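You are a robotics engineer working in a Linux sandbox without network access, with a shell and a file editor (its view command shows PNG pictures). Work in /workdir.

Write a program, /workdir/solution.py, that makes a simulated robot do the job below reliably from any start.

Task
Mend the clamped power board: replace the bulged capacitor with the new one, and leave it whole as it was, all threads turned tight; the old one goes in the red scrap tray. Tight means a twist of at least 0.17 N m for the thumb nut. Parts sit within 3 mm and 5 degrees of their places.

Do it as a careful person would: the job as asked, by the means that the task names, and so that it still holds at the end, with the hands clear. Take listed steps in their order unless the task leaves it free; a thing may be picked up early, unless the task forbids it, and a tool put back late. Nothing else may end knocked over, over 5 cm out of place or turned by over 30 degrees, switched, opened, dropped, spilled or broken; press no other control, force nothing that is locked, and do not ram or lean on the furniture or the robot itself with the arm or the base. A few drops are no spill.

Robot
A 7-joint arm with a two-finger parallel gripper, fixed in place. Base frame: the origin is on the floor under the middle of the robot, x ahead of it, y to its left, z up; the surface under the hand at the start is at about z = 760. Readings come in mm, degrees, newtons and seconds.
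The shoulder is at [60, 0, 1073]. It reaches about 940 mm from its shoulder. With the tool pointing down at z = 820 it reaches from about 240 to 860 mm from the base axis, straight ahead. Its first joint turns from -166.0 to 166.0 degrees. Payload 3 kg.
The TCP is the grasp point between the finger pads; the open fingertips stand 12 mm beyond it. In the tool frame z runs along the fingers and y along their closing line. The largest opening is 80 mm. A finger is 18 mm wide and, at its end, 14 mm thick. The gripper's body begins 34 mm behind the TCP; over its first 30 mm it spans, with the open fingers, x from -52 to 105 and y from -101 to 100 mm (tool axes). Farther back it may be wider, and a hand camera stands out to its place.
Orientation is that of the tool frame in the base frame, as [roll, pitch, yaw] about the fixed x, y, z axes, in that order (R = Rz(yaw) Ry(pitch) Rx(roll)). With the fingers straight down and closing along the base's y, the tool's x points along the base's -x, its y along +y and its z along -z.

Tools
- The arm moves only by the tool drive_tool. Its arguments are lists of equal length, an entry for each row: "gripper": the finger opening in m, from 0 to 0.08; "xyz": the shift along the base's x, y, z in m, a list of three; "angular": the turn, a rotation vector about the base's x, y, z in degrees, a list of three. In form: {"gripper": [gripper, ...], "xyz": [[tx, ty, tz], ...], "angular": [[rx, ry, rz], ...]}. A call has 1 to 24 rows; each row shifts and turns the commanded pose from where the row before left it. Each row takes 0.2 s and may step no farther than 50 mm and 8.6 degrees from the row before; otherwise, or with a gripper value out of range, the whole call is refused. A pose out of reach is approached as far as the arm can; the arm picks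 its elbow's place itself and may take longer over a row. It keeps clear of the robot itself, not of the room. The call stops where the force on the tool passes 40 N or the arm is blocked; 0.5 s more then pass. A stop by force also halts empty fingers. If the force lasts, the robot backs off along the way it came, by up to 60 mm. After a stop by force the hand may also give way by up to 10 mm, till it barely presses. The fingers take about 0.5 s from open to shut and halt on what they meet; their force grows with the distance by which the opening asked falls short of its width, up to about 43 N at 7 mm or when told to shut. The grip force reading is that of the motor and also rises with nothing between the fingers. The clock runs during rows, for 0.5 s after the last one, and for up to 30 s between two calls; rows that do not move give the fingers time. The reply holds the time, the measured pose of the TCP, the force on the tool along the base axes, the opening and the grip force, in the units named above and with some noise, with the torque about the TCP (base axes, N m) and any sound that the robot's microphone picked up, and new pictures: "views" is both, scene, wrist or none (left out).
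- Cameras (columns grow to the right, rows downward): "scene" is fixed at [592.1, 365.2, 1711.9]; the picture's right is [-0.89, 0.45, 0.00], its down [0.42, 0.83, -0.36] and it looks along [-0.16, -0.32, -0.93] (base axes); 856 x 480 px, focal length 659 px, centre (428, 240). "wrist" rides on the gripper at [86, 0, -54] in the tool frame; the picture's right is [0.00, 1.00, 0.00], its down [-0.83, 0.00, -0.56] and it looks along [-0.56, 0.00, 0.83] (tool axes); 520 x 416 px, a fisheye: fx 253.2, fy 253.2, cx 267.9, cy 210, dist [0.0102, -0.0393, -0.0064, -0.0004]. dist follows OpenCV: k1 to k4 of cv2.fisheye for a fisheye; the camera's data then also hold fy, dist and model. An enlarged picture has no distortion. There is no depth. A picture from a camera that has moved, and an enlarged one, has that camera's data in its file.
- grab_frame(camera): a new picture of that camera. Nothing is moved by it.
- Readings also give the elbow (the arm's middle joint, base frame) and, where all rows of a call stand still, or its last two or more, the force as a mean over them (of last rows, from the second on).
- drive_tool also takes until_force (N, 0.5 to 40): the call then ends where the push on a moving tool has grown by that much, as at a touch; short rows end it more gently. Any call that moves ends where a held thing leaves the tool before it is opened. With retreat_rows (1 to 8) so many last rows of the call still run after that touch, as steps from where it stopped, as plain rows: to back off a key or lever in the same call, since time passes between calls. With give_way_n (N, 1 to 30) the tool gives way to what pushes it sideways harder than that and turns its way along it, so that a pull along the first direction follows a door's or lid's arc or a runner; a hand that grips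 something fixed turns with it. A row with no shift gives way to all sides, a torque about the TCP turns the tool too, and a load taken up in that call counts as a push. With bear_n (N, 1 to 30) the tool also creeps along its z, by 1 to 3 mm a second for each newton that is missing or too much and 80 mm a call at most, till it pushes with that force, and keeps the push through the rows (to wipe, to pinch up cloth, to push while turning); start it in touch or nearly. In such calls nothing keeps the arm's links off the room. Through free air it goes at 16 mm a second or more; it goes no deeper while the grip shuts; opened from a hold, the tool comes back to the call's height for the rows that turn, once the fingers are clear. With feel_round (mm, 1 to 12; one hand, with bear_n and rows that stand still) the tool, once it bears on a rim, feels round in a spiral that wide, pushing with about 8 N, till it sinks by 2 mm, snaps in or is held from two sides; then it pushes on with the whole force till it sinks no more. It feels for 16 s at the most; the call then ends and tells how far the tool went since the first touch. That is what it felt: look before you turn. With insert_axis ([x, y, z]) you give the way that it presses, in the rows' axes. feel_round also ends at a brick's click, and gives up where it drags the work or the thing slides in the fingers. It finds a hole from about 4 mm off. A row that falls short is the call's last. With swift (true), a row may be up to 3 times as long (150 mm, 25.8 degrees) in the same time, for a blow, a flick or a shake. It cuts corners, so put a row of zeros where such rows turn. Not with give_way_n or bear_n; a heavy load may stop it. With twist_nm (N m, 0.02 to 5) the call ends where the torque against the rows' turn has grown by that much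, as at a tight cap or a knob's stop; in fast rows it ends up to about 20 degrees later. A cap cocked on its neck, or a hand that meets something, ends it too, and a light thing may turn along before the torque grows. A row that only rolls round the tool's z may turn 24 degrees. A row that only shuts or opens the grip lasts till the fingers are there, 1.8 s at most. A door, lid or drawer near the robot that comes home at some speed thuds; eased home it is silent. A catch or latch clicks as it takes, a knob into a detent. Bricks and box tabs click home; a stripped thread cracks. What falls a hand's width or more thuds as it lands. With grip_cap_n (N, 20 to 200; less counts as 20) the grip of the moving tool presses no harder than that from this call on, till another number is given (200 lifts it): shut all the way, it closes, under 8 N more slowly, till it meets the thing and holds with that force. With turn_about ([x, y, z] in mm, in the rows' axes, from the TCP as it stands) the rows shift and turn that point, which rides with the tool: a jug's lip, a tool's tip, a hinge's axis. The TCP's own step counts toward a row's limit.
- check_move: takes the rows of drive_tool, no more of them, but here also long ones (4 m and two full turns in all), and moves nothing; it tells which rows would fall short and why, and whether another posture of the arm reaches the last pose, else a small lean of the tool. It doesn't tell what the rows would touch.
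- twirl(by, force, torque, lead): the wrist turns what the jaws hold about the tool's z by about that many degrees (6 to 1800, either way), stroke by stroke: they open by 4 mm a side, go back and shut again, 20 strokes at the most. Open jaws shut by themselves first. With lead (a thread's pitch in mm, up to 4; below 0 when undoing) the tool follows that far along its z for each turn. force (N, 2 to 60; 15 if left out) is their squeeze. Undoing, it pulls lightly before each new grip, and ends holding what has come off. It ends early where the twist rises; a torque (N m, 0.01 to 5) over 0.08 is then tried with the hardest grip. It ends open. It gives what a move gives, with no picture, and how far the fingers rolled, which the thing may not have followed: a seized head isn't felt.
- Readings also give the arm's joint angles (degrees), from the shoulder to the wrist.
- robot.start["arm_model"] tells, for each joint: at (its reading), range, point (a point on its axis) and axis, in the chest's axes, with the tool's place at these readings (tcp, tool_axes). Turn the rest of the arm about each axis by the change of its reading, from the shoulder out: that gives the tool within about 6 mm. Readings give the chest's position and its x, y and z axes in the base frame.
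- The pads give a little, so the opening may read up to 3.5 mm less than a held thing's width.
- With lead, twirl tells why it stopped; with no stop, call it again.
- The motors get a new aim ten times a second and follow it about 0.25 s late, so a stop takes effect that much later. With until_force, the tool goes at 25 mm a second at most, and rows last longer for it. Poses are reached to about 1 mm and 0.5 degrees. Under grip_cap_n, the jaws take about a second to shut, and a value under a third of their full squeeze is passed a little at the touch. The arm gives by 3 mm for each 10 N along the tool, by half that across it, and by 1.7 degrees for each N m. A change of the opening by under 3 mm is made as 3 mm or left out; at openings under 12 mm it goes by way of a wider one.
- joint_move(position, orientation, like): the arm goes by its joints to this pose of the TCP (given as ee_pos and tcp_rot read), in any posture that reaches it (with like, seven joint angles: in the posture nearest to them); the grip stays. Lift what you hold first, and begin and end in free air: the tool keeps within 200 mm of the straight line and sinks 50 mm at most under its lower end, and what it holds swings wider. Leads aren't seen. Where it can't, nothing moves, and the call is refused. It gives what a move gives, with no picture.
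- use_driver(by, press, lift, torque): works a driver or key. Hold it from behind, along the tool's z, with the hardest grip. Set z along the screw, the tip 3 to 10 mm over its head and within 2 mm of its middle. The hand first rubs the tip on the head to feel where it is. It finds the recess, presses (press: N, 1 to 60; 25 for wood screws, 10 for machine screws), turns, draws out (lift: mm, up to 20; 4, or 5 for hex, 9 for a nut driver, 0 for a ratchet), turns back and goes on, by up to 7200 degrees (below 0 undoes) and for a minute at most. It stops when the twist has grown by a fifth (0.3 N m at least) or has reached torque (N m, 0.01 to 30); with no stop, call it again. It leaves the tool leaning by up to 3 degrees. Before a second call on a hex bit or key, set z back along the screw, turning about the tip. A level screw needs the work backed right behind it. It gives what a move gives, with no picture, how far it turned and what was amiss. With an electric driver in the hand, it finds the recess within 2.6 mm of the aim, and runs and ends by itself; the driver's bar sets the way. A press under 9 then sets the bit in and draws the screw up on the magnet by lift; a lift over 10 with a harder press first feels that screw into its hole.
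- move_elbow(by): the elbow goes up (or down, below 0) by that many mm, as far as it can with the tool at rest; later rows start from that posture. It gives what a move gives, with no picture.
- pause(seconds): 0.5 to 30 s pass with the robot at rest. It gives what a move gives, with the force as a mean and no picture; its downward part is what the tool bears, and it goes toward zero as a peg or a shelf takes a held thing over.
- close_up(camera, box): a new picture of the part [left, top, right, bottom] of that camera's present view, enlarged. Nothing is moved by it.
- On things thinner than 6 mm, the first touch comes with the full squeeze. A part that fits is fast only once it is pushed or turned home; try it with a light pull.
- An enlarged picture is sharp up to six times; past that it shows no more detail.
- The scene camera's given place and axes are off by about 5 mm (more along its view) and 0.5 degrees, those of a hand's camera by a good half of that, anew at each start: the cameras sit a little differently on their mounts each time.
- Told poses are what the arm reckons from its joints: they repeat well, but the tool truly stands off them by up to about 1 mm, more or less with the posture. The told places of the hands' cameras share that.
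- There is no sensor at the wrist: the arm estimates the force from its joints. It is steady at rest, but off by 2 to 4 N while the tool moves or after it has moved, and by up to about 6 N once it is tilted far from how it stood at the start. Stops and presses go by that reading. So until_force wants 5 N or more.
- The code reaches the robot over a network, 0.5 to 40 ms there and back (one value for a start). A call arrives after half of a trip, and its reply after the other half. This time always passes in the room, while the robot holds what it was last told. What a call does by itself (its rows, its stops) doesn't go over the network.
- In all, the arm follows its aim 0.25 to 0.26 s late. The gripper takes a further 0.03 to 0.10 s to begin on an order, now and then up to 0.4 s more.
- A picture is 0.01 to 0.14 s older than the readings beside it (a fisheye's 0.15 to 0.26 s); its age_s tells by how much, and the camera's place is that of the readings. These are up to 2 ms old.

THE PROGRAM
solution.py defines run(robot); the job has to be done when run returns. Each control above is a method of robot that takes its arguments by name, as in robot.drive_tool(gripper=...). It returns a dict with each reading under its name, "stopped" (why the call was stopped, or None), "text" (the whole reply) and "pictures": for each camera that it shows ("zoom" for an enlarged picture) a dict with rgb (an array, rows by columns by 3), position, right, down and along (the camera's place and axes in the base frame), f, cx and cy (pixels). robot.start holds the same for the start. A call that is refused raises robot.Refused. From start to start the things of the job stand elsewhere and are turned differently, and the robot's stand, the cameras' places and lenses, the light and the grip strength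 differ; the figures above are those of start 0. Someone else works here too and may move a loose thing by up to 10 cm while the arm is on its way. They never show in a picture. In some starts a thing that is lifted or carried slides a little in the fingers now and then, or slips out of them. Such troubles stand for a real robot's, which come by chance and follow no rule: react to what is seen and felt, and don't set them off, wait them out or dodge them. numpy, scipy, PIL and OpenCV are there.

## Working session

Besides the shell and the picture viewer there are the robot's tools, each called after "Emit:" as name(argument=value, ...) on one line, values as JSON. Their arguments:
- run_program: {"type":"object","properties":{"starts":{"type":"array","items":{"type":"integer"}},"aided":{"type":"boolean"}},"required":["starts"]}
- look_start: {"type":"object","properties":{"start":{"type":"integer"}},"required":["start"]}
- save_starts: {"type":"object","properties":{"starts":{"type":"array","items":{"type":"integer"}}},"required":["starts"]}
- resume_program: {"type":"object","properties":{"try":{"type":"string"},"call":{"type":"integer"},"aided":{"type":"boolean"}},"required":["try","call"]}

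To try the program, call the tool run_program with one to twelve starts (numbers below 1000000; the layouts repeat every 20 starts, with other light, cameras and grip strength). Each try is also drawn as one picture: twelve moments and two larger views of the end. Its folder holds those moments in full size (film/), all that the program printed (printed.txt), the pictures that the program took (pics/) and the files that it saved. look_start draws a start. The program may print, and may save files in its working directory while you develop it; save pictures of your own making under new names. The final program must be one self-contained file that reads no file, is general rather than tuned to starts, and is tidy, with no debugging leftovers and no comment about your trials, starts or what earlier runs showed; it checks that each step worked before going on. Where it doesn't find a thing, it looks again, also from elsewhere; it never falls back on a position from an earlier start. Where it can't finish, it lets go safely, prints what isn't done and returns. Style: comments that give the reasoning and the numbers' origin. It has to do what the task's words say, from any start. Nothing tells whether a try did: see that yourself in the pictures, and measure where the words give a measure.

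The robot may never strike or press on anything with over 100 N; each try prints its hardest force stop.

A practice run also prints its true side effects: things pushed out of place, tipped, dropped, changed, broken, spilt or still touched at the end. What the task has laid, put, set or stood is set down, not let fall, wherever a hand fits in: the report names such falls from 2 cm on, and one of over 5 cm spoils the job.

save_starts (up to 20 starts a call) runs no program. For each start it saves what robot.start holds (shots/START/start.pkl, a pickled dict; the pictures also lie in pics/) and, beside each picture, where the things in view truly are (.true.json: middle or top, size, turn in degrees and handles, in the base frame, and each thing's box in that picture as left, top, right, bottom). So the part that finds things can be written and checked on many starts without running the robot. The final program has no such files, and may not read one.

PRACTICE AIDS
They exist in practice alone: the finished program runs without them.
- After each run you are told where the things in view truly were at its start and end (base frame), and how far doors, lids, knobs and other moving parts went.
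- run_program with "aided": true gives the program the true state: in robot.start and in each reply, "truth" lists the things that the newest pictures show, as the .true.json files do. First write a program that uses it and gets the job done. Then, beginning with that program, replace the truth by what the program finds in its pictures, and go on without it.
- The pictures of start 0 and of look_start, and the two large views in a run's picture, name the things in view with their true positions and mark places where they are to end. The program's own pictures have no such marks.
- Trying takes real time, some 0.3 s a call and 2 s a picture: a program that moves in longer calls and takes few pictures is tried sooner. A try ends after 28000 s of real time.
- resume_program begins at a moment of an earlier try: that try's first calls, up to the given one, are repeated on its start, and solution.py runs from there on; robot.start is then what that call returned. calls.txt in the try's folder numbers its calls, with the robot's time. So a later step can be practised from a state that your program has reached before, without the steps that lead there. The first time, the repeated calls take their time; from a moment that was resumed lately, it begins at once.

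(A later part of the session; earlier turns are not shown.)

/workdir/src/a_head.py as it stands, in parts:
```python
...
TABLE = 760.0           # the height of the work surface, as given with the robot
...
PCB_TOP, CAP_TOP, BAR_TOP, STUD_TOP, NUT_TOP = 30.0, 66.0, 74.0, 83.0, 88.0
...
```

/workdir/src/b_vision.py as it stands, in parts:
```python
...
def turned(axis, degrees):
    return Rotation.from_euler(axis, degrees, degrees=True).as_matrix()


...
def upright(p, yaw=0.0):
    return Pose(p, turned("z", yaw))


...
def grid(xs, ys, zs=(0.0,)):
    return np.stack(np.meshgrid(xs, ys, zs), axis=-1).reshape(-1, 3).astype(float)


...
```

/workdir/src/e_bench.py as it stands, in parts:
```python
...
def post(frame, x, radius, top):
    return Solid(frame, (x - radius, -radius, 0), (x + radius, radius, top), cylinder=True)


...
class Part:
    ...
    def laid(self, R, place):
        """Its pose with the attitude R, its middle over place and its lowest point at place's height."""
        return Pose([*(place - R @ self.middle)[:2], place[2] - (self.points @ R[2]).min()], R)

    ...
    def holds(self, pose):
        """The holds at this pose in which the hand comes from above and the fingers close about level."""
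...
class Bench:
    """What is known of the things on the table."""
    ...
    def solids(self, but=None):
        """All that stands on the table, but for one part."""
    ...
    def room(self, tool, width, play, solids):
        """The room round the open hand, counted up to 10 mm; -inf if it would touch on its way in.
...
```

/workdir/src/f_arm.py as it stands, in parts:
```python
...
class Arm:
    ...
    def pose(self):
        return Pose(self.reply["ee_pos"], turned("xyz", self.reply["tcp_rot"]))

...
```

```bash
cd /workdir && sed -n '100,480p' src/g_worker.py; sed -n '25,72p;270,330p' src/h_job.py
```

```text
    # ------------------------------------------------------------ finding a part

    def measure(self, shape, guess, slack, reach, radius=22.0, under=6.0):
        """Fits shape to a close-up round guess, from which it may be up to reach mm away."""
        view = self.arm.look_at(guess((0, 0, -under)), radius + reach / 2)
        return Fit([view], shape, best_shift(view, shape, guess, reach)[0], slack)

    def picture_of(self, part, pose, margin):
        return self.arm.look_at(pose(part.middle), part.height / 2 + margin) if part.round else self.arm.look()

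    def face(self, part, pose):
        """Looks from the table's front; at the bar, from its side."""
        front = self.bench.board.yaw - 90
        heading = front if part.round else front + wrap(2 * (pose.yaw - 90 - front)) / 2
        self.view_from(pose(part.middle), heading, height=55.0 if part.round else 75.0)

    def is_still_at(self, part, pose):
        """The part's pose if it lies about as expected."""
        self.face(part, pose)
        view = self.picture_of(part, pose, 24.0)
        starts = (pose, best_shift(view, part.shape, pose, 12)[0])
        fit = best_of(part.fit([view], start, 3, 2, 1, 3) for start in starts)
        return fit.pose if fit.share > 0.65 else None

    def recognise(self, part, place):
        """The part's pose if it lies near place in any way. Clutter can pass for it from one side,
        so it has to show from others too; that also tells a capacitor's top from its foot."""
        arm, middle = self.arm, place(part.middle)
        self.face(part, place)
        views, starts = [self.picture_of(part, place, 45.0)], []
        sight = middle - views[0].camera.p
        for R, level in product(part.attitudes(place.yaw), range(0, 76, 15)):
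            guess = part.laid(R, np.array([*middle[:2], TABLE + level]))
            guess = guess.shifted([*sight[:2] * (guess(part.middle) - middle)[2] / sight[2], 0])
            if self.gap_round(part, guess) < 25:
                starts.append(best_shift(views[0], part.shape, guess, 35))
        starts = [pose for pose, _ in sorted(starts, key=lambda start: -start[1]) if self.gap_round(part, pose) < 14]
        fits = [part.fit(views, pose, 4, 8, 10, 10) for pose in starts[:30]]
        fits = sorted((fit for fit in fits if self.could_be(part, fit.pose)), key=lambda fit: -fit.share)[:6]
        if not fits or fits[0].share < 0.45:
            return None
        heading = heading_of(arm.pose)
        for turn in (110, -110):
            try:
                self.view_from(fits[0].pose(part.middle), heading + turn, swing=60)
            except Trouble:
                continue
            views.append(self.picture_of(part, fits[0].pose, 30.0))
        starts = [fit.pose for fit in fits] + [part.overturned(fit.pose) for fit in fits if not part.two_faced]
        fits = [part.fit(views, pose, 3, 4, 6, 6, reaches=(28, 20, 14, 10, 7, 5, 3, 3, 2)) for pose in starts]
        fit = best_of(part.shaken(views, fit) for fit in sorted(fits, key=lambda fit: -fit.share)[:4])
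        # Clutter gets up to half of an outline right, a part itself two thirds and more.
        return fit.pose if fit.share > 0.57 and self.could_be(part, fit.pose) else None

    def gap_round(self, part, pose):
        """How far the part would be from the nearest thing that it could rest on."""
        return self.bench.gaps(pose(part.points), self.bench.solids(part)).min()

    def could_be(self, part, pose):
        """Not if that would be in mid-air, or inside the table, the board or something else that is known."""
        bench = self.bench
        on_stud = part in bench.nuts and np.linalg.norm(pose.p - part.home.p) < 12
        free = on_stud or bench.gaps(pose(part.middle), bench.solids(part)) > -1
        # The holder counts as solid, so a capacitor in its recess is 8 mm inside it.
        return free and pose(part.points)[:, 2].min() > TABLE - 4 and -9 < self.gap_round(part, pose) < 14

    def places_to_search(self, part):
        """Under where it was last, then wherever the table differs from how it looked before."""
        board = self.bench.board
        level = upright((0, 0, 0), part.pose.yaw).R
        spot = part.pose(part.middle)
        for height in (PCB_TOP, BAR_TOP) if self.bench.over_board(part) else (0.0,):
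            yield part.laid(level, np.array([*spot[:2], TABLE + height]))
        footprint = ring(7, (0,), 8) if part.round else grid(np.linspace(-100, 100, 30), (-2, 2))
        for tool, before in (self.overviews[-1], *self.overviews[2::-1]):
            self.arm.opening = 20.0
            self.travel([(0, tool)])
            self.arm.settle(tool)
            view = self.arm.look()
            self.find_vessels(view)
            changes = find_changes(before, view, board, footprint, (0,) if part.round else range(0, 180, 3))
            # What falls, rolls or is pushed aside mostly stays near.
            changes = sorted(changes, key=lambda change: np.linalg.norm((change[1].p - spot)[:2]) / 400 - change[0])
            yield from (part.laid(pose.R, pose.p - UP * 10) for _, pose in changes)

    def find(self, part):
        self.arm.opening = 60.0
        pose = None if part.lost else self.is_still_at(part, part.pose)
        if pose is None:
            part.lost, tried = True, []
            for place in self.places_to_search(part):
                if any(np.all(np.less(place.gap_to(other), (15, 8 if not part.round else 999))) for other in tried):
                    continue
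                tried.append(place)
                self.arm.opening = 60.0
                try:
                    pose = self.recognise(part, place)
                except Trouble:
                    continue
                if pose:
                    break
            else:
                raise Missing(f"the {part.name} isn't to be found")
        part.pose, part.lost = part.named_anew(part.on_top(pose)), False
        if part is self.bench.new and part.pose.tilt < 45:
            self.find_stripe(part)

    def find_stripe(self, cap):
        """Goes round an upright capacitor until its stripe shows."""
        for side in (-90, 0, 180, 90, -135, -45, 45, 135):
            self.view_from(cap.pose.p, cap.pose.yaw + side, swing=30)
            view = self.picture_of(cap, cap.pose, 8.0)
            near = bearing(cap.pose.inverse()(view.camera.p))
            starts = [cap.pose * upright((0, 0, 0), near + 90 + spin) for spin in range(-40, 41, 5)]
            fits = [Fit([view], keyed_cap_shape, start, (1, 1, 0.5, 0.5, 0.5, 5)) for start in starts]
            fit = max(fits, key=lambda f: f.shares.get("stripe", 0) + f.share)
            # A glint has edges too, but only the stripe is grey all across: far greener than the blue sleeve.
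            stripe, beside = (np.median(view.colours(fit.pose(np.array(
                [polar(12.43, a - 90, z) for a in angles for z in range(-25, -4, 3)])))[0][:, 1])
                for angles in (range(-14, 15, 4), (-34, -29, -24, 24, 29, 34)))
            if fit.shares.get("stripe", 0) > 0.6 and stripe > 1.25 * beside:
                cap.pose = fit.pose
                return
        raise Trouble("the capacitor's stripe isn't to be seen")

    # ------------------------------------------------------------ taking and setting down

    def refit(self, part, guess, slack, others):
        """Measures a part that lies in or just under the fingers. If it doesn't show clearly at
        guess, the fit is begun again from the other poses."""
        shape = keyed_cap_shape if part is self.bench.new and part.hold.use == "fitting" else part.shape
        views = [self.picture_of(part, guess, 16.0)]
        fit = Fit(views, shape, guess, slack)
        if fit.share < 0.75:
            fit = best_of([fit] + [Fit(views, shape, pose, slack) for pose in others])
        if not part.round:
            # The wide picture places the bar roughly, close-ups of its two holes finely.
            views += [self.arm.look_at(fit.pose((x, 0, 0)), 16.0) for x in (-STUD_X, STUD_X)]
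            fit.pose = Fit(views, shape, fit.pose, slack).pose
        return best_of([fit])

    def take(self, part, holds=None):
        """Takes the part in the fitting hold if there is room for that, else as best it can."""
        arm, bench = self.arm, self.bench
        solids, choices = bench.solids(part), []
        bonus = {"fitting": 20, "raising": 12 * (part is bench.new), "moving": 0}
        # Taken end to end, a capacitor gets more play, in case its pins are at the other end.
        wishes = [(hold.cost - bonus[hold.use] + 8 * (play < self.PLAY), hold, play + 6 * (hold.width > part.width))
                  for hold, play in product(holds or part.holds(part.pose), (self.PLAY, 4.0))]
        for cost, hold, play in sorted(wishes, key=lambda wish: wish[0] + arm.strain(part.pose * wish[1].tool)):
            tool = part.pose * hold.tool
            room = bench.room(tool, hold.width, play, solids) if len(choices) < 80 else -np.inf
            if room > 0:
                choices.append((cost - room, tool * Pose((0, 0, -32)), hold, play))
        if not choices:
            self.push_out(part)
            raise Trouble(f"there was no room for the fingers at the {part.name}")
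        arm.opening = 40.0
        _, _, part.hold, play = self.travel(choices)
        arm.opening = part.hold.width + play
        if not part.mounted:
            # A last look from close by, as it may have been moved while the hand was on its way.
            around = [part.pose.shifted(by) for by in grid((-3, -1.5, 0, 1.5, 3), (-3, -1.5, 0, 1.5, 3))]
            fit = self.refit(part, part.pose, part.slack(part.pose, 2, 0.5, 0.3, 1), around)
            if fit.share > part.least_share:
                part.pose = part.on_top(fit.pose)
            elif not part.missed:
                # If it is found again and still doesn't show from here, something hides it.
                part.missed = True
                raise Trouble(f"the {part.name} isn't where it was a moment ago")
        part.mounted = part.missed = False
        tool = part.pose * part.hold.tool
        arm.settle(tool * Pose((0, 0, -28)))
        if arm.feel_to(tool.p, force=8.0, way=tool.R[:, 2]) > 3:
            raise Trouble(f"the fingers landed on something at the {part.name}")
        self.lift(part)

    def lift(self, part, pull=30.0):
        """Shuts the fingers on the part, checks its width, and draws it out of its place.
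        A capacitor leaves its socket at some 13 N; what takes more than pull is caught."""
        arm = self.arm
        # Pins bear what it takes to press them home, but needn't bear the full grip.
        arm.grip(0.0, grip_cap_n=200 if part.two_faced or part.hold.width == part.width else 20)
        # A bar that was propped up may turn its diagonal to the pads. If the part reads any
        # wider, something else is caught with it.
        widest = part.hold.width + 0.5 if part.round else np.hypot(part.width, part.height)
        if not part.hold.width - 4 < arm.reply["width"] < widest:
            arm.grip(part.hold.width + self.PLAY)
            raise Trouble(f"the fingers missed the {part.name}")
        # Shutting centres it between the pads.
        part.in_hand = arm.pose.inverse() * part.pose
        part.in_hand.p[1] -= part.in_hand(part.middle)[1]
        arm.held = part
        if arm.shift(UP * 22, 3.0, until_force=pull):
            self.release(part)
            raise Trouble(f"the {part.name} is stuck")

    def release(self, part):
        arm = self.arm
        part.pose, part.fell, arm.held = arm.pose * part.in_hand, False, None
        arm.grip(part.hold.width + 3)
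        arm.grip(part.hold.width + self.PLAY)
        arm.shift(-30 * arm.pose.R[:, 2])

    def check_hold(self, part):
        """Measures how the part sits in the fingers now. It may have slid or tipped between the pads."""
        arm = self.arm
        arm.steady()
        slid = [(arm.pose * Pose((x, 0, 0), turned("y", pitch)) * part.in_hand).shifted(-UP * sunk)
                for sunk, x, pitch in product(np.arange(-1.5, 13, 1.5), (0, -3, 3), (0, -5, 5))]
        slack = (3, 3, 3, 2, 2, 2) if part.round else (3, 1, 3, 0.5, 2, 0.5)
        fit = self.refit(part, arm.pose * part.in_hand, slack, slid)
        if fit.share < part.least_share:
            part.hold = part.hold._replace(use="unknown")
            raise Trouble(f"the {part.name} doesn't show in the fingers as it should")
        part.in_hand = arm.pose.inverse() * fit.pose
        # Past this the hand would have to lean into its neighbours.
        if part.in_hand.gap_to(part.hold.tool.inverse())[1] > 8:
            part.hold = part.hold._replace(tool=part.in_hand.inverse(), use="moving")
            raise Trouble(f"the {part.name} has tipped too far in the fingers")

    def seats_for(self, part, poses, over, short=2.0):
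        """Choices for bringing the held part over one of these poses, with room for the hand
        till the part is no more than short mm over it."""
        solids, choices = self.bench.solids(part), []
        for cost, pose in poses:
            tool = pose * part.in_hand.inverse()
            room = self.bench.room(tool.shifted(UP * short), part.hold.width, self.PLAY, solids)
            if room > 0:
                choices.append((cost - room, over(tool), pose))
        return choices

    def lower_into(self, part, seat, depth, force=5.0):
        """Lowers the held part into a fit that is depth mm deep. The fits have about 1.2 mm of
        play each way, so if it rests on the rim, it is tried again a little to each side."""
        arm = self.arm
        self.check_hold(part)
        for offset in ((0, 0), (0, 0), (1, 0), (-1, 0), (0, 1), (0, -1), (1, 1), (-1, -1)):
            arm.go((seat * part.in_hand.inverse()).shifted(UP * (depth + 12)), 15.0)
            self.check_hold(part)
            tool = seat * Pose((*offset, 0)) * part.in_hand.inverse()
            arm.settle(tool.shifted(UP * (depth + 3)))
            # The arm gives by up to 0.4 mm for each newton.
            if arm.feel_to(tool.p, past=1 + 0.5 * force, force=force) < min(2.5, 0.6 * depth):
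                return
            arm.shift(UP * 8, 4.0)
        raise Trouble(f"the {part.name} doesn't go in")

    def spots_for(self, part, like=None):
        """Poses on the bare table where the part could lie as it lay before, or like that pose, each with a cost."""
        bench, R = self.bench, levelled((like or part.pose).R)
        free, solids = bench.free_space(part), bench.solids(part)
        places = bench.board(grid(np.arange(-300, 381, 20), np.arange(-120, 161, 5)))
        # If this hold is only good for moving it, there has to be room for a better one next time.
        wanted = ("fitting", "raising") if part is bench.new else ("fitting",)
        better = [hold for hold in part.holds(Pose(R=R)) if hold.use in wanted and part.hold.use != "fitting"]
        better = sorted(better, key=lambda hold: hold.cost)[:4]
        for heading in range(0, 360, 45):
            turn = wrap(bench.board.yaw + heading - heading_of(Pose(R=R) * part.in_hand.inverse()))
            shape = part.laid(turned("z", turn) @ R, np.zeros(3))
            space = free(places[:, None] + shape(part.points)).min(axis=1)
            costs = 0.02 * np.linalg.norm(places - part.pose(part.middle), axis=1) - 0.3 * np.minimum(space, 36)
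            ranking = costs + 0.1 * np.maximum(0, 380 - np.hypot(*places.T[:2]))
            for i in [i for i in np.argsort(ranking) if space[i] > 15][:120:4]:
                pose, cost = shape.shifted(places[i]), costs[i] + 0.01 * abs(turn)
                cost += min((2 * self.arm.strain(pose * hold.tool)
                             - bench.room(pose * hold.tool, hold.width, self.PLAY, solids)
                             for hold in better), default=0)
                if cost < np.inf:
                    yield cost, pose

    def set_down(self, part, poses):
        """Sets the held part down at the best of these poses."""
        arm, poses = self.arm, list(poses)
        # It may have slid down in the fingers by this much; they reach 22 mm down along a capacitor.
        sunk = 14.0 if part.two_faced and part.hold.use != "unknown" else 24.0
        # In a leaning hold the fingertips may reach a little lower than the part.
        for short in (2.0, 10.0):
            choices = self.seats_for(part, poses, lambda tool: tool.shifted(UP * (sunk + 6)), short)
            if choices:
                break
        pose = self.travel(choices)[2]
        if arm.feel_to((pose * part.in_hand.inverse()).p, past=8.0) > sunk:
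            self.bench.avoided.append(part.solid(pose))
            raise Trouble(f"the {part.name} landed on something")
        self.release(part)
        part.pose = pose

    def park(self, part):
        """Gets the held part out of the hand: the new capacitor upright in its holder if the hold
        allows that, anything else on the table."""
        bench = self.bench
        if part is bench.new and part.hold.use != "unknown":
            top = bench.holder.p + UP * CAP_TOP_IN_HOLDER
            # The camera sees past the capacitor to the holder only while the hand stands back.
            choices = self.seats_for(part, [(0, upright(top, yaw)) for yaw in range(0, 360, 15)],
                                     lambda tool: (tool * Pose((0, 0, -60))).shifted(UP * 25))
            if choices:
                seat = self.travel(choices)[2]
                recess = self.measure(recess_shape, upright(bench.holder.p + UP * HOLDER_TOP), (2, 2, 1, 0, 0, 0), 15)
                if recess.share > 0.4:
                    top = recess.pose.p + UP * (CAP_TOP_IN_HOLDER - HOLDER_TOP)
                    self.lower_into(part, Pose(top, seat.R), HOLDER_TOP + CAP_HEIGHT + PIN_LENGTH - CAP_TOP_IN_HOLDER)
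                    self.release(part)
                    return
        self.set_down(part, self.spots_for(part))

    def pushes_for(self, part):
        """Choices for moving the part, with the shut fingers, to where it can be taken.
        They push it from behind, or if there is no room there, press on its top and drag it."""
        bench, corners, middle = self.bench, part.pose(part.points), part.pose(part.middle)
        solids, free = bench.solids(part), bench.free_space(part)
        floor, top = corners[:, 2].min(), corners[:, 2].max()
        holds = sorted(part.holds(part.pose), key=lambda hold: hold.cost)[:60:5]
        # Pushed at a slant, the bar would only turn.
        ways = bench.board.yaw + np.arange(0, 360, 15) if part.round else part.pose.yaw + np.arange(0, 360, 90)
        for way, length in product(ways, (20, 40, 70, 110)):
            frame = upright([*middle[:2], TIP], way)
            by, local = length * frame.R[:, 0], frame.inverse()(corners)
            end, rear = part.pose.shifted(by), local[np.abs(local[:, 1]) < 24, 0].min()
            # It may graze what stands beside its way, but has to stay on what it lies on.
            scrape = -min(bench.gaps(corners + t * by + UP * 3, solids).min() for t in np.linspace(0.2, 1, 5))
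            if scrape > 5 or self.gap_round(part, end) > 4 or (floor < TABLE + 4 and free(end(part.middle)) < 8):
                continue
            # If no hold is sure to fit there, a move away from the cabinet is still worth a try.
            gain = max(-20 - 0.2 * by @ bench.board.R[:, 1],
                       *(bench.room(end * hold.tool, hold.width, self.PLAY, solids) for hold in holds))
            # The shut fingertips are 18 by 28 mm.
            for turn, half in ((0, 9), (180, 9), (90, 14), (-90, 14)):
                for cost, x, z in [(0, rear - half - 3, floor + 3)] + [(12, 0, top - 2)] * (length <= 40):
                    start = hand_at(frame((x, 0, z)), way + turn)
                    room = min(bench.room(start.shifted(t * by), 0.0, 0.0, solids) for t in (0, 0.5, 1))
                    if room > 0 and gain > -19:
                        yield cost + 2 * scrape + 0.05 * length - room - gain, start.shifted(UP * 35), start, by

    def push_out(self, part):
        arm, choices = self.arm, list(self.pushes_for(part))
        if choices and not part.mounted:
            arm.opening = 0.0
            _, over, start, by = self.travel(choices)
            arm.settle(over)
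            part.lost = True
            if arm.feel_to(start.p, past=1.0) < 4:
                # After a touch the hand barely presses, which wouldn't do for dragging.
                arm.shift(UP * (start.p[2] - arm.pose.p[2]))
                arm.shift(by + 3 * unit(by), 3.0, until_force=16)
                part.pose = part.pose.shifted(0.7 * (arm.pose.p - start.p))
                arm.shift(UP * 5 - 2 * unit(by))

    def tip_over(self, part, toward=None):
        """A nut or bar on its edge, or a capacitor on its head, is tipped over if it stands on the
        table with room round it. Pushed from the side it would only slide, so the fingertips press
        on the edge of its top and draw that over its foot. Gives whether that was done."""
        arm, bench, corners = self.arm, self.bench, part.pose(part.points)
        if part.pose.tilt < (45 if part.two_faced else 135) or corners[:, 2].min() > TABLE + 3:
            return False
        free, solids, middle = bench.free_space(part), bench.solids(part), part.pose(part.middle)
        tall, thick = (part.width, part.height) if part.two_faced else (part.height, part.width)
        ways, choices = bearing(part.pose.R[:, 2]) + np.arange(0, 360, 180 if part.two_faced else 45), []
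        for way in ways if toward is None else ways[np.abs(wrap(ways - toward)) < 90]:
            foot = upright([*middle[:2], TABLE], way) * Pose((thick / 2, 0, 0))
            # Each of the parts falls at 30 to 35 degrees. A fingertip's edge is 9 mm from the tool's axis.
            # With the touch a sixth of its height from the edge, little friction is needed at the foot.
            swing = [foot(turned("y", angle) @ (-tall / 6, 0, tall) + (9, 0, TIP)) for angle in range(0, 43, 6)]
            space = min(free(corners + polar(reach, way, 0)).min() for reach in (-tall, tall + 5))
            for heading in (way, way + 180):
                room = min(bench.room(hand_at(point, heading), 0.0, 0.0, solids) for point in swing[::7])
                if room > 0 and space > 5:
                    choices.append((-room - 0.2 * min(space, 40), hand_at(swing[0] + UP * 8, heading), swing))
        if choices:
            arm.opening = 0.0
            _, over, swing = self.travel(choices)
            arm.settle(over)
            if arm.feel_to(swing[0], past=4.0, force=5.0) < 3:
                # 2 mm past the touch, the arm presses with about 7 N.
                arm.drive([Pose(swing[0] + UP * 2), *map(Pose, swing)], rest=1)
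            arm.shift(UP * 30)
            part.lost = True
        return bool(choices)
                ("tighten the first nut", first, self.is_tight, self.screw_on),
                ("tighten the second nut", second, self.is_tight, self.screw_on),
                ("see that the bulged capacitor is still in the tray", old, bench.in_tray, self.scrap)]

    def work_on(self, part, is_done, act):
        """Looks and acts by turns. Trouble only costs a round, as the next starts from what it sees."""
        troubles = []
        self.stand_clear()
        for attempt in range(24):
            try:
                if self.arm.held:
                    self.park(self.arm.held)
                if attempt == 0:
                    self.remember()
                if not part.mounted:
                    self.find(part)
                    if is_done(part):
                        return
                act(part)
            except (Trouble, self.robot.Refused) as trouble:
                troubles.append(str(trouble))
                if troubles.count(troubles[-1]) == getattr(trouble, "patience", 3):
                    raise
                print(f"Trying again: {trouble}.")
                self.shunned.append(self.goal)
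                # A part that may be loose in the fingers is better kept low.
                if not self.arm.held or isinstance(trouble, Blocked):
                    self.stand_clear()
        raise Trouble(f"the {part.name} doesn't get to its place")

    def let_go(self):
        """Ends with the hand empty and up. What it holds is set down, if need be right where it is."""
        arm = self.arm
        for act in (lambda part: self.set_down(part, self.spots_for(part)), self.set_down_here):
            try:
                if arm.held:
                    act(arm.held)
            except (Trouble, self.robot.Refused) as trouble:
                print(f"While letting go: {trouble}.")
        if not arm.held:
            arm.rise_to(TABLE + self.HIGH, until_force=15)

    def set_down_here(self, part):
        self.arm.feel_to(np.array([*self.arm.pose.p[:2], TABLE]))
        self.release(part)

    # ------------------------------------------------------------ the survey


    # ------------------------------------------------------------ the other parts

    @staticmethod
    def is_home(part):
        """Within 2 mm and 4 degrees: the task's bounds, less what the measuring may be off.
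        The bar is the same either way round."""
        homes = [part.home] + [part.home * upright((0, 0, 0), 180)] * part.two_faced
        return any(np.all(np.less(part.pose.gap_to(home), (2.0, 4.0))) for home in homes)

    def fetch(self, part):
        """Takes the part for fitting. If it lies wrongly for that, it is brought one move
        nearer to lying right instead. Gives whether it is now held, ready to be fitted."""
        if self.tip_over(part):
            return False
        self.take(part)
        if part.hold.use != "fitting":
            self.park(part)
        return self.arm.held is part

    def take_off(self, part):
        if part in self.bench.nuts and self.is_on_stud(part):
            self.unscrew(part)
        else:
            self.take(part)
        self.park(part)

    def is_scrapped(self, old):
        """It is to be set down in the tray. If it fell in, a few tries are made to do that properly."""
        return self.bench.in_tray(old) and (not old.fell or self.scrappings > 4)

    def scrap(self, old):
        bench, R = self.bench, levelled(old.pose.R)
        self.scrappings += 1
        self.take(old)
        self.view_from(bench.tray.p, bench.board.yaw - 90, height=180.0)
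        self.find_vessels(self.arm.look())
        floor = bench.tray.p + UP * TRAY_FLOOR
        poses = [(0.01 * abs(turn), old.laid(turned("z", turn) @ R, floor)) for turn in range(-180, 180, 30)]
        self.set_down(old, poses)

    def plug_in(self, new):
        if not self.fetch(new):
            return
        self.travel(self.seats_for(new, [(0, new.home)], lambda tool: tool.shifted(UP * 55)))
        socket = self.measure(socket_shape, new.home.shifted(-UP * CAP_HEIGHT), (2, 2, 0.5, 0, 0, 0), 4, 18, 0)
        if socket.share < 0.4:
            raise Trouble("the socket doesn't show as free")
        seat = Pose([*socket.pose.p[:2], new.home.p[2]], new.home.R)
        # The socket's springs take about 15 N.
        self.lower_into(new, seat, PIN_LENGTH, force=24.0)
        self.release(new)

    def lay_bar(self, bar):
        if self.fetch(bar):
            homes = [(0, bar.home), (15, bar.home * upright((0, 0, 0), 180))]
            seat = self.travel(self.seats_for(bar, homes, lambda tool: tool.shifted(UP * 35)))[2]
            self.lower_into(bar, seat, STUD_TOP + BAR_HEIGHT - BAR_TOP)
            self.release(bar)
```

```bash
cd /workdir && sed -n '1,75p' src/a_head.py; sed -n '1,68p' src/g_worker.py; ls dev/*.py | tr '\n' ' '; cat dev/harness.py | head -70
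```

```text
"""Mends the clamped power board.

The two thumb nuts are undone, the hold-down bar is lifted off, the bulged capacitor goes into
the red tray, the new one is pressed into its socket, and bar and nuts go back on.

The scene camera only tells roughly where the board is. All else is measured with the hand's
camera, by fitting the parts' outlines to its pictures. Its mount is calibrated on the nuts first.
Each part is looked at before it is taken and after it is put down. One that has slipped or has
been moved is searched for, picked up as it lies, and set right before it is used.

Lengths are in mm, angles in degrees, forces in N. The board's frame has its origin on the table
under the middle of the bar, x along the bar and y toward the board's tall parts. A part's frame
has its origin in the middle of its top face, and z pointing out of that face.
"""

from collections import namedtuple
from itertools import product

import cv2
import numpy as np
from scipy.optimize import least_squares
from scipy.spatial.transform import Rotation

TABLE = 760.0           # the height of the work surface, as given with the robot
TIP = 12.0              # the fingertips stand this far beyond the TCP
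WRIST = 210.0           # and the wrist joint this far behind it

# The sizes of the parts and their heights over the table, measured in close-up pictures.
STUD_X = 94.0           # the studs stand this far to each side of the board's origin
SOCKETS_X = (-52.0, 0.0, 52.0)
PCB_TOP, CAP_TOP, BAR_TOP, STUD_TOP, NUT_TOP = 30.0, 66.0, 74.0, 83.0, 88.0
NUT_HEIGHT, BAR_HEIGHT, CAP_HEIGHT, PIN_LENGTH = 14.0, 8.0, 36.0, 5.0
NUT_WIDTH, BAR_WIDTH, CAP_WIDTH, BAR_LENGTH = 24.0, 13.0, 25.0, 212.0
THREAD_LENGTH = 6.0     # a loose nut sits on its stud this far above its tight place
HOLDER_TOP, CAP_TOP_IN_HOLDER = 16.0, 46.0
TRAY_FLOOR, TRAY_RIM, TRAY_SIDES, HOLDER_SIDES = 4.0, 30.0, (110.0, 140.0), (60.0, 60.0)

# What else stands on and round the board, measured likewise: x from, to; y from, to; top.
FIXTURES = [(-128, 128, -51, 121, PCB_TOP),                             # the board in its frame
            (-126, -115, -26, 94, 34), (115, 126, -26, 94, 34),         # clamps
            (-60, -20, 82, 100, 55), (60, 79, 56, 103, 55),             # heat sinks
            (-98, -73, 68, 92, 44), (-3, 41, 56, 95, 55),               # transformers
            (94, 103, 52, 99, 40), (45, 76, -37, -30, 38),              # small capacitors, connector
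            (-290, 70, 165, 330, 250)]                                  # the parts cabinet




# ---------------------------------------------------------------- handling the parts

class Worker:
    """Finds, takes and sets down the parts, wherever and however they lie."""

    CROSSING = 100.0    # with its lowest point this far over the table, the hand clears the nuts
    HIGH = 265.0        # and at this height the cabinet
    FREE = 330.0        # a move by the joints may sink by 50 mm, so it is made this high
    PLAY = 9.0          # the fingers open this much wider than what they take

    def __init__(self, robot):
        self.robot, self.arm, self.bench = robot, Arm(robot), Bench()
        self.overviews = []
        self.goal, self.shunned = None, []

    # ------------------------------------------------------------ getting about

    def way_to(self, goal):
        """The ends of a free way across, to be reached by going straight up and left straight down."""
        arm, part = self.arm, self.arm.held
        points = np.vstack([hand_points(arm.opening)] + ([part.in_hand(part.points)] if part else []))
        solids = self.bench.solids(part)
        for floor in (self.CROSSING, self.HIGH):
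            ends = [p.shifted(UP * max(0, TABLE + floor - p(points)[:, 2].min())) for p in (arm.pose, goal)]
            across = arm.path(*ends, 32.0)
            if self.bench.gaps(np.array([p(points) for p in across[1:]]), solids).min() > 5:
                down = self.bench.gaps(np.array([p(HAND) for p in arm.path(ends[1], goal, 15.0)]), solids)
                # At most goals the hand is to go on a little.
                stops = [*across[::3], ends[1], goal, goal * Pose((0, 0, 35))]
                return ends if down.min() > 1.5 and arm.reaches(stops) else None
        return None

    def travel(self, choices):
        """Goes to the cheapest goal that can be reached. A choice is (cost, goal, ...); gives the one taken.
        Goals like those at which there was trouble cost more, so that a new try goes another way."""
        arm, refused = self.arm, []

        def likes(goal, others):
            return sum(np.all(np.less(goal.gap_to(other), (30, 12))) for other in others)

        arm.keep_elbow_up()
        for choice in sorted(choices, key=lambda c: c[0] + arm.strain(c[1]) + 5 * likes(c[1], self.shunned)):
            self.goal = goal = choice[1]
            if len(refused) > 40 or likes(goal, refused):
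                continue
            way = self.way_to(goal)
            if way is None:
                refused.append(goal)
                continue
            arm.rise_to(way[0].p[2])
            arm.go(way[1])
            arm.keep_elbow_up()
            if way[1].p[2] > goal.p[2] + 2 and arm.feel_to(goal.p, force=10.0) > 4:
                raise Trouble("the hand met something on its way down")
            return choice
        raise Blocked("the hand can't get there")

    def stand_clear(self):
        """Lifts the hand over everything, and takes up the usual posture in front of the board."""
        arm, board = self.arm, self.bench.board
        try:
            arm.rise_to(TABLE + self.FREE)
            arm.turn_wrist_back()
            arm.unwind(hand_at(board((0, -30, self.FREE)), board.yaw - 90))
        except Trouble as trouble:
            print(f"While standing clear: {trouble}.")
dev/ed.py dev/elb.py dev/harness.py dev/lib0.py dev/meas.py dev/mont.py dev/ortho.py dev/pics.py dev/pv.py dev/shares.py dev/sol_018.py dev/sol_034.py dev/sol_060.py dev/sol_065.py dev/sol_071.py dev/sol_078.py dev/t.py dev/t_bar.py dev/t_bar2.py dev/t_cover.py dev/t_push.py dev/t_rec.py dev/t_state.py dev/t_tight.py dev/tab.py dev/tile.py dev/v.py dev/x_drop.py dev/x_exp.py dev/x_flip.py dev/x_miss.py dev/x_push.py dev/x_shove.py dev/x_slide.py dev/x_tip.py 

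# ======== DEV HARNESS ========
import pickle as _pk, traceback as _tb, sys as _sys, os as _os, time as _time, glob as _glob
np.set_printoptions(suppress=True, precision=2, linewidth=220)
_log = open('log.txt', 'w'); _st = dict(n=0, job=None, truth={}, hook=None, calls=0, now={})
def L(*a): print(*a, file=_log, flush=True)
_skip = ('_who','call','drive','__init__','run','_run0','<lambda>','<module>','<listcomp>','fitinit','<genexpr>','work_on','_work','_best','best_of','_measure','picture_of','_wrap')
def _who():
    names = [f.name for f in _tb.extract_stack()[::-1] if f.filename == _who.__code__.co_filename and f.name not in _skip]
    return '<'.join(names)[:46]
def _rel(P):
    j = _st['job']
    return j.bench.board.inverse() * P if j and j.bench.board else P
def _ps(P, flip=False):
    P = _rel(P); R = P.R @ (OVER if flip else np.eye(3))
    if not flip and P.tilt > 40: return '(%.1f %.1f %.1f|tilt %.0f z->%.1f x->%.1f)' % (*P.p, P.tilt, bearing(R[:, 2]), bearing(R[:, 0]))
    h = heading_of(Pose(R=R @ OVER)); r = Rotation.from_matrix(turned('z', -h) @ R).as_rotvec(degrees=True)
    return '(%.1f %.1f %.1f|%.1f r%.1f p%.1f)' % (*P.p, h, r[0], r[1])
def _tr(t):
    c = t.get('centre') or t.get('top'); P = _rel(upright(c, t.get('yaw', 0)))
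    return '%s(%.0f %.0f %.0f|%.0f t%s)' % (t['name'][:14], *P.p, P.yaw, t.get('tilt'))
def _elbow(m, r):
    T = Pose(); pts = []
    for a, p, ax, q in zip(m['at'], m['point'], m['axis'], r['joint angles']):
        p = np.array(p); pts.append(T(p)); R = Rotation.from_rotvec(np.array(ax) * (q - a), degrees=True).as_matrix(); T = T * Pose(p - R @ p, R)
    c = np.array(r['chest position']); pts = [p + c for p in pts]
    sh, w, e = pts[1], pts[5], np.array(r['elbow']); j = _st['job']; gap = 0
    if j and j.bench.board:
        x0, x1, y0, y1, top = FIXTURES[-1]; gap = Solid(j.bench.board, (x0, y0, 0), (x1, y1, top)).gaps(np.linspace(e, w, 20)).min()
    return 'E%+.0f g%.0f' % ((e - sh) @ unit(np.cross(UP, w - sh)), gap)
class _Spy:
    def __init__(s, r): s.r = r; s.start = r.start; s.Refused = r.Refused
    def __getattr__(s, name):
        f = getattr(s.r, name)
        def call(**k):
            if _st['hook'] and name == 'drive_tool':
                r = _st['hook'](s, k)
                if r is not None: return r
            _st['n'] += 1; n = _st['n']
            try: r = f(**k)
            except s.Refused as e: L(n, '!!! REFUSED', name, _who(), e); raise
            if name in ('grab_frame', 'close_up'):
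                pic = list(r['pictures'].values())[0]; pic['n'] = n; a = _st['job'].arm; b = _st['job'].bench.board
                ok, enc = cv2.imencode('.png', pic['rgb'][:, :, ::-1])
                _pk.dump(dict(pic={**pic, 'rgb': enc}, p=a.pose.p, R=a.pose.R, err=a.mount_error, who=_who(), board=(b.p, b.R) if b else None, truth=r.get('truth')), open('v%04d.pkl' % n, 'wb'))
                L(n, name, _who())
            elif name == 'check_move':
                if 'every row' not in r['text']: L(n, 'CHECK', _who(), r['text'][:230].replace('\n', ' '))
            elif 'ee_pos' in r:
                ex = {x: r[x] for x in r if x in ('heard', 'fingers rolled')}
                L(n, 't%.0f' % r['time'], _who(), _ps(Pose(r['ee_pos'], turned('xyz', r['tcp_rot'])), True), 'F', r['wrist_force'], 'w', r['width'], r['gripper_force'], 'q7', r['joint angles'][-1] if name != 'twirl' else r['joint angles'], _elbow(s.start['arm_model'], r), ex or '', (r['stopped'] or '')[:110])
            for t in r.get('truth', []):
                if any(w in t['name'] for w in ('nut', 'bar', 'capac', 'tray')):
                    key = (t['name'], tuple(t.get('centre', ())), t.get('yaw'), t.get('tilt'))
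                    if key not in _st['truth']: _st['truth'][key] = 1; L('      TRUTH', _tr(t))
            return r
        return call
def _show(s, tag=''):
    if not s.outlines: L('      FIT none'); return s
    h = _st['job'].arm.pose * Pose(R=OVER); q = h.inverse() * s.pose
    L('      FIT', tag, s.shape.__name__, [o.view.data.get('n') for o in s.outlines], _ps(s.pose), 'd', s.pose.p - s.guess.p, 'hand', q.p, '%.2f' % s.share, {str(k): round(float(v), 2) for k, v in sorted(s.shares.items())})
    for o in s.outlines:
        im = np.ascontiguousarray(o.view.data['rgb'][:, :, ::-1])
        for p in Outline(o.view, s.shape, s.pose).pixels: cv2.circle(im, (int((p[0] - .5) * 16), int((p[1] - .5) * 16)), 14, (0, 255, 0), -1, cv2.LINE_AA, 4)
        cv2.imwrite('f%04d.jpg' % o.view.data.get('n', 0), im)
    return s
_fit0 = Fit.__init__
def fitinit(s, views, shape, guess, *a, **k):
    s.shape, s.guess = shape, guess; _fit0(s, views, shape, guess, *a, **k)
```

```bash
cd /workdir && sed -n '70,140p' dev/harness.py; cat dev/t_push.py; cat dev/x_shove.py dev/x_drop.py; grep -n "def steady" -A14 src/f_arm.py;  grep -n "def drive" -A42 src/f_arm.py; grep -n "def feel_to" -A26 src/f_arm.py
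```

```text
    s.shape, s.guess = shape, guess; _fit0(s, views, shape, guess, *a, **k)
Fit.__init__ = fitinit
_best0 = best_of
def _best(fits):
    f = _best0(fits)
    return f if _tb.extract_stack()[-2].name == 'shaken' else _show(f)
best_of = _best
_m0 = Worker.measure
def _measure(s, *a, **k): return _show(_m0(s, *a, **k))
Worker.measure = _measure
def _note(cls, name, text):
    f = getattr(cls, name)
    def _wrap(s, *a, **k):
        t = _time.process_time(); r = f(s, *a, **k); L('    >>', name, text(s, r, *a), 'cpu %.1f' % (_time.process_time() - t)); return r
    setattr(cls, name, _wrap)
_note(Worker, 'find', lambda s, r, p: p.name + ' ' + _ps(p.pose) + ' mid ' + str(_rel(p.pose)(p.middle)))
_note(Worker, 'recognise', lambda s, r, p, at: '%s at %s -> %s' % (p.name, _ps(at), r and _ps(r)))
_note(Worker, 'take', lambda s, r, p, *a: '%s %s w%s tool %s %s' % (p.name, p.hold.use, p.hold.width, p.hold.tool.p, Rotation.from_matrix(p.hold.tool.R @ OVER).as_rotvec(degrees=True)))
_note(Worker, 'check_hold', lambda s, r, p: 'off nominal %.1f mm %.1f deg' % p.in_hand.gap_to(p.hold.tool.inverse()))
_note(Worker, 'tip_over', lambda s, r, p, *a: r)
_note(Worker, 'park', lambda s, r, p: p.name + _ps(p.pose))
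_rep0 = Worker.__init__
def _repinit(s, r): _st['job'] = s; _rep0(s, r)
Worker.__init__ = _repinit
_tr0 = Trouble.__init__
def _trinit(s, *a): L('!!! TROUBLE', *a); Exception.__init__(s, *a)
Trouble.__init__ = _trinit
def _save(j, name):
    _pk.dump(dict(bench=j.bench, overviews=[(p, v.data, v.told.inverse() * v.camera) for p, v in j.overviews], err=j.arm.mount_error, opening=j.arm.opening, n=_st['n']), open(name, 'wb'))
_fw0 = find_wood
def find_wood(view, board):
    plan, wood = _fw0(view, board); im = plan.rgb[::-1, :, ::-1].copy(); im2 = im.copy(); im2[~wood[::-1]] = (255, 0, 255)
    cv2.imwrite('wood.png', np.hstack([im, im2]).astype(np.uint8)); return plan, wood
_w0 = Repair.work_on
def _work(s, part, *a):
    L('==== STEP', part.name, a[1].__name__, 'after call', _st['n'])
    return _w0(s, part, *a)
Repair.work_on = _work
_run0 = run
def run(robot):
    try: _run0(_Spy(robot))
    finally:
        j = _st['job']; b = j.bench; L('mount', j.arm.mount_error, 'board', b.board and (b.board.p, b.board.yaw), 'spot', b.bar.spot and _ps(b.bar.spot), 'cpu', _time.process_time())
exec(open('/workdir/dev/v.py').read())
exec(open('/workdir/src/f_arm.py').read()); exec(open('/workdir/src/g_worker.py').read())
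from multiprocessing import Pool
import time
def one(seed):
    rng=np.random.default_rng(seed); kind=sys.argv[1]; which=rng.integers(3)
    B=Bench(); B.board=upright((0,0,TABLE)); B.tray=upright((-225,20,TABLE)); B.holder=upright((210,40,TABLE),20)
    B.fixed=[post(B.board,x,12.5,CAP_TOP) for i,x in enumerate(SOCKETS_X) if i!=which]
    B.free_space=lambda part:(lambda p:30)
    part={'cap':B.old,'nut':B.nuts[0],'rim':B.nuts[0]}[kind]; part.home=upright((0,0,TABLE+66))
    if kind in('nut','rim'):
        B.fixed=[post(B.board,x,12.5,CAP_TOP) for x in SOCKETS_X]; B.bar.pose=B.board*Pose((0,0,BAR_TOP))
    else: B.bar.pose=upright((-160,-95,TABLE+8))
    S=B.solids(part)
    dense=np.vstack([ring(part.width/2,np.linspace(0,-part.height,5),16),part.points])
    while True:
        x,y=rng.uniform(-280,200),rng.uniform(-70,60); z=PCB_TOP if abs(x)<115 and y>-40 else 4 if x<-170 and y>-50 else 0
        R=turned('yz',(90 if kind in('cap','rim') else 0,rng.uniform(0,360)))
        pose=part.laid(R,np.array([x,y,TABLE+z+0.1]))
        if B.gaps(pose(dense),S).min()>(-0.3 if z==PCB_TOP else -3): break
    part.pose=pose; part.pose=pose=part.named_anew(pose)
    for hold in sorted(part.holds(pose),key=lambda h:h.cost):
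        if B.room(pose*hold.tool,hold.width,4.0,S)>0: return (x,y,0,1,0)
    W=Worker.__new__(Worker); W.bench=B; t=time.time(); ch=list(W.pushes_for(part))
    return (x,y,bearing(pose.R[:,2]),0,len(ch))
t=time.time()
with Pool(2) as p: R=np.array(p.map(one,range(int(sys.argv[2])),2))
print(sys.argv[1],'share',R[:,3].mean(),'t',round(time.time()-t)); print(R[R[:,3]==0][:24,[0,1,2,4]].round().astype(int).tolist())

# ---- practice only: drags the parked bar up to the tray (and a nut up to the board) before it is taken
_tk0 = Worker.take; _sh = set()
def _tk(s, part, *a):
    if not part.mounted and part.two_faced and part.pose(part.points)[:, 2].min() < TABLE + 3 and id(part) not in _sh:
        _sh.add(id(part)); b = s.bench.board; here = b.inverse()(part.pose.p); arm = s.arm
        if part.round:
            if True: return _tk0(s, part, *a)
            to = np.array([here[0], -66.0, here[2]])
        else:
            if here[0] > -100: return _tk0(s, part, *a)
            to = np.array([-215.0, -70.0, here[2]])
        L('INJECT shove', part.name, here, to); arm.opening = 0.0
        start = hand_at(part.pose.p + UP * (TIP - 2), b.yaw - 90)
        s.travel([(0, start.shifted(UP * 35))]); arm.settle(start.shifted(UP * 35)); arm.feel_to(start.p, past=1.0)
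        arm.shift(UP * (start.p[2] - arm.pose.p[2])); arm.shift(b.R @ (to - here), 3.0, until_force=16); arm.shift(UP * 40)
        raise Trouble('shoved')
    return _tk0(s, part, *a)
Worker.take = _tk
_po0 = Worker.push_out
def _po(s, part):
    _save(s, 'push%d.pkl' % _st['n']); _po0(s, part); L('PUSHED', _ps(part.pose))
Worker.push_out = _po

_lf0 = Worker.lift; _sl = set()
def _lf(s, part, **k):
    if not part.two_faced and id(part) not in _sl:
        _sl.add(id(part)); by = UP * (15 if part is s.bench.old else 12); L('INJECT slid', part.name)
        s.arm.shift(by, rest=3); part.pose = part.pose.shifted(by)
    return _lf0(s, part, **k)
Worker.lift = _lf

# ---- practice only: lets go of the held part in mid-carry to exercise the recovery
import zlib as _zl
_dr = dict(rng=None, part=None, left=None, seen=set(), n=0)
_P = {'thumb nut': 0.3, 'bar': 0.3, 'bulged capacitor': 0.3, 'new capacitor': 0.5}
_MAX = 3
def _hook(spy, k):
    j = _st['job']; part = j.arm.held
    if _dr['rng'] is None: _dr['rng'] = np.random.default_rng(_zl.crc32(spy.start['pictures']['scene']['rgb'].tobytes()))
    rng = _dr['rng']
    if part is not _dr['part']:
        _dr['part'], _dr['left'] = part, None
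        key = (id(part), _st.get('step'))
        if part and key not in _dr['seen']:
            _dr['seen'].add(key)
            u, d = rng.random(), rng.uniform(15, 260)
            if u < _P[part.name] and _dr['n'] < _MAX: _dr['left'] = d
    if part is None or _dr['left'] is None: return None
    cum = np.cumsum(np.linalg.norm(k['xyz'], axis=1) * 1000)
    if cum[-1] < _dr['left']: _dr['left'] -= cum[-1]; return None
    i = int(np.searchsorted(cum, _dr['left'])); _dr['left'] = None; _dr['n'] += 1
    n = min(i + 1, 20, len(cum)); g = (part.hold.width + 4) / 1000; z = [[0.0, 0.0, 0.0]]
    spy.r.drive_tool(gripper=[0.0] * (n - 1) + [g] * 3, xyz=k['xyz'][:n] + z * 2, angular=k['angular'][:n] + z * 2, views='none')
    r = spy.r.drive_tool(gripper=[0.0] * 3, xyz=z * 3, angular=z * 3, views='none'); _st['n'] += 2
    L('INJECT drop', part.name, _ps(Pose(r['ee_pos'], turned('xyz', r['tcp_rot'])), True), 'w', r['width'])
    return r
_st['hook'] = _hook
_w1 = Repair.work_on
def _work(s, part, *a):
    _st['step'] = _st.get('step', 0) + 1
    return _w1(s, part, *a)
Repair.work_on = _work
178:    def steady(self):
179-        # A picture is a quarter second old, and the arm needs about a second to come to rest.
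180-        if not self.still:
181-            self.drive([Pose()], rest=2)
182-
183-    def look(self):
184-        self.steady()
185-        return View(self.robot.grab_frame(camera="wrist")["pictures"]["wrist"], self.mount_error)
186-
187-    def look_at(self, point, radius):
188-        """A close-up of a ball of this radius round point."""
189-        self.steady()
190-        self.lens.camera = (self.pose * self.mount).nudged(self.mount_error)
191-        size = np.array(self.lens.rgb.shape[1::-1])
192-        # Past sixfold there is no more detail.
75:    def drive(self, poses, rest=0, **options):
76-        """Runs the rows from pose to pose, then rest rows of standing still. True if a touch ended it."""
77-        self.still = len(poses) == 1 or rest >= 3
78-        poses = poses + poses[-1:] * rest
79-        for first in range(0, len(poses) - 1, 24):
80-            self.note(self.robot.drive_tool(**self.rows(poses[first:first + 25]), views="none", **options))
81-            if self.reply["stopped"]:
82-                self.still = False
83-                if "until_force" in options:
84-                    return True
85-                raise Blocked(f"the arm was stopped ({self.reply['stopped']})")
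86-        return False
87-
88-    def go(self, goal, step=32.0, rest=0):
89-        self.drive(self.path(self.pose, goal, step), rest)
90-        if np.linalg.norm(self.pose.p - goal.p) > 6:
91-            raise Blocked("a pose was out of reach")
92-
93-    def settle(self, goal):
94-        """Goes to goal and trims away what friction in the joints leaves over."""
95-        for _ in range(3):
96-            self.go(goal, 20.0, rest=3)
97-            miss = goal.inverse()(self.pose.p)
98-            if np.hypot(*miss[:2]) < 0.4 and goal.gap_to(self.pose)[1] < 0.4:
99-                break
100-
101-    def shift(self, by, step=10.0, **options):
102-        """A straight move that leaves the rest of the aim as it is."""
103-        return self.drive([Pose(p) for p in np.linspace(0 * by, by, int(np.linalg.norm(by) / step) + 2)], **options)
104-
105-    def rise_to(self, z, **options):
106-        if z > self.pose.p[2] + 2:
107-            self.shift(UP * (z - self.pose.p[2]), 25.0, **options)
108-
109-    def feel_to(self, point, past=0.0, force=6.0, way=-UP):
110-        """Goes along way until it bears on something, or to past mm beyond point.
111-        Gives how far short of point it ended."""
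112-        short = (point - self.pose.p) @ way
113-        for _ in range(3):
114-            before = self.reply["wrist_force"] @ way
115-            touched = self.shift(way * (short + past), 4.0 if short > 40 else 2.0, until_force=force)
116-            short = (point - self.pose.p) @ way
117-            # The force is an estimate that jumps in motion; a true touch at the wrong place holds.
109:    def feel_to(self, point, past=0.0, force=6.0, way=-UP):
110-        """Goes along way until it bears on something, or to past mm beyond point.
111-        Gives how far short of point it ended."""
112-        short = (point - self.pose.p) @ way
113-        for _ in range(3):
114-            before = self.reply["wrist_force"] @ way
115-            touched = self.shift(way * (short + past), 4.0 if short > 40 else 2.0, until_force=force)
116-            short = (point - self.pose.p) @ way
117-            # The force is an estimate that jumps in motion; a true touch at the wrong place holds.
118-            if not touched or short < 1.5 or before - self.reply["wrist_force"] @ way > 0.6 * force:
119-                break
120-        return short
121-
122-    def grip(self, opening, **options):
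123-        self.opening = opening
124-        self.drive([Pose()], rest=2, **options)
125-
126-    def keep_elbow_up(self):
127-        """Turns of the hand make the elbow drift aside, which brings the forearm down toward tall things."""
128-        for _ in range(2):
129-            aside = unit(np.cross(UP, self.pose((0, 0, -WRIST)) - self.shoulder))
130-            if abs((self.reply["elbow"] - self.shoulder) @ aside) > 60:
131-                self.still = False
132-                self.note(self.robot.move_elbow(by=300))
133-
134-    def by_joints(self, goal, like):
135-        """Goes to goal by the joints, into the posture nearest to like. False if there is no such way."""
```

```bash
cd /workdir && cat > dev/t_barroom.py <<'E'
exec(open('/workdir/dev/v.py').read())
exec(open('/workdir/src/f_arm.py').read()); exec(open('/workdir/src/g_worker.py').read())
B=Bench(); B.board=upright((0,0,TABLE)); B.tray=upright((-225,20,TABLE)); B.holder=upright((176,-70,TABLE),-14)
B.fixed=[post(B.board,x,12.5,CAP_TOP) for x in (-52,52)]
B.old.pose=upright((0,0,TABLE+66)); B.nuts[0].pose=upright((0.7,-108,TABLE+14))
bar=B.bar
R=turned('yz',(8.4,-11)); bar.pose=bar.laid(R,np.array([-72.1,-70.7,TABLE]))
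print(bar.pose(bar.middle), bar.pose(bar.points)[[0,-1]])
S=B.solids(bar)
bar.slides=grid(np.arange(-100,101,10),(0,))
res={}
for h in bar.holds(bar.pose):
    for play in (9,4):
        r=B.room(bar.pose*h.tool,h.width,play,S)
        if r>0: res.setdefault(int(round(h.tool.p[0]/10)*10),[]).append((round(h.cost-r,1),play,round(r,1)))
for k in sorted(res): print(k,len(res[k]),sorted(res[k])[:3])
E
python dev/t_barroom.py; sed -n 148,200p src/f_arm.py | grep -n "def note" -A22; grep -n "def note" -A22 src/f_arm.py; grep -n "def strain" -A16 src/f_arm.py; sed -n 1,24p src/h_job.py
```

```text
[-72.1  -70.7  779.44] [[-175.7   -57.18  798.88]
 [  31.5   -84.22  760.  ]]
-110 6 [(np.float64(2.3), 4, np.float64(10.0)), (np.float64(2.3), 9, np.float64(10.0)), (np.float64(6.1), 4, 10.0)]
-100 26 [(np.float64(1.4), 4, 10.0), (np.float64(1.4), 9, 10.0), (np.float64(2.2), 4, 10.0)]
-90 46 [(np.float64(-0.0), 4, np.float64(7.9)), (np.float64(-0.0), 9, np.float64(7.9)), (np.float64(0.9), 4, np.float64(6.2))]
-80 63 [(np.float64(-1.8), 4, np.float64(9.8)), (np.float64(-1.6), 4, np.float64(8.4)), (np.float64(-1.5), 9, np.float64(9.5))]
-70 6 [(np.float64(4.5), 4, np.float64(8.7)), (np.float64(4.5), 9, np.float64(8.7)), (np.float64(5.0), 4, 10.0)]
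67:    def note(self, reply):
68-        self.reply, part = reply, self.held
69-        # The pads give, so the opening reads up to 3.5 mm less than the held width.
70-        if part and (reply["width"] < part.hold.width - 5 or "left the tool" in (reply["stopped"] or "")):
71-            part.pose, part.lost, part.fell = self.pose * part.in_hand, True, True
72-            self.held, self.still = None, False
73-            raise Trouble(f"the {part.name} slipped out of the fingers")
74-
75-    def drive(self, poses, rest=0, **options):
76-        """Runs the rows from pose to pose, then rest rows of standing still. True if a touch ended it."""
77-        self.still = len(poses) == 1 or rest >= 3
78-        poses = poses + poses[-1:] * rest
79-        for first in range(0, len(poses) - 1, 24):
80-            self.note(self.robot.drive_tool(**self.rows(poses[first:first + 25]), views="none", **options))
81-            if self.reply["stopped"]:
82-                self.still = False
83-                if "until_force" in options:
84-                    return True
85-                raise Blocked(f"the arm was stopped ({self.reply['stopped']})")
86-        return False
87-
88-    def go(self, goal, step=32.0, rest=0):
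89-        self.drive(self.path(self.pose, goal, step), rest)
43:    def strain(self, goal):
44-        """A cost for coming near the last joint's ends (164 degrees from the middle), or for a
45-        wrist that is close to the robot's body or far out. The arm is stretched at about 805 mm."""
46-        roll, radius = self.turn_to(goal)[1], np.hypot(*(goal((0, 0, -WRIST)) - self.shoulder)[:2])
47-        return (0.005 * roll + 0.25 * max(0, roll - 120)
48-                + 0.1 * max(0, 330 - radius, radius - 690) + 0.5 * max(0, radius - 805))
49-
50-    def path(self, start, goal, step):
51-        """Poses along a straight line, no more than step mm or a quarter as many degrees apart."""
52-        turn = self.turn_to(goal)[0]
53-        lean = Rotation.from_matrix(turned("z", -turn) @ goal.R @ start.R.T).as_rotvec(degrees=True)
54-        n = int(max(np.linalg.norm(goal.p - start.p), 4 * (abs(turn) + np.linalg.norm(lean))) / step) + 1
55-        return [Pose(start.p + t * (goal.p - start.p),
56-                     turned("z", t * turn) @ Rotation.from_rotvec(t * lean, degrees=True).as_matrix() @ start.R)
57-                for t in np.linspace(0, 1, n + 1)]
58-
59-    def rows(self, poses):


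# ---------------------------------------------------------------- the job

class Repair(Worker):

    def __init__(self, robot):
        super().__init__(robot)
        self.tightened, self.scrappings = [], 0

    def steps(self):
        """Each step is a part, a test of how that part lies, and what to do while the test fails."""
        bench = self.bench
        (first, second), bar, old, new = bench.nuts, bench.bar, bench.old, bench.new

        def is_off(part):
            return not bench.over_board(part)

        return [("take off the first nut", first, is_off, self.take_off),
                ("take off the second nut", second, is_off, self.take_off),
                ("lift off the bar", bar, is_off, self.take_off),
                ("put the bulged capacitor in the tray", old, self.is_scrapped, self.scrap),
                ("fit the new capacitor", new, self.is_home, self.plug_in),
                ("put the bar back", bar, self.is_home, self.lay_bar),
```

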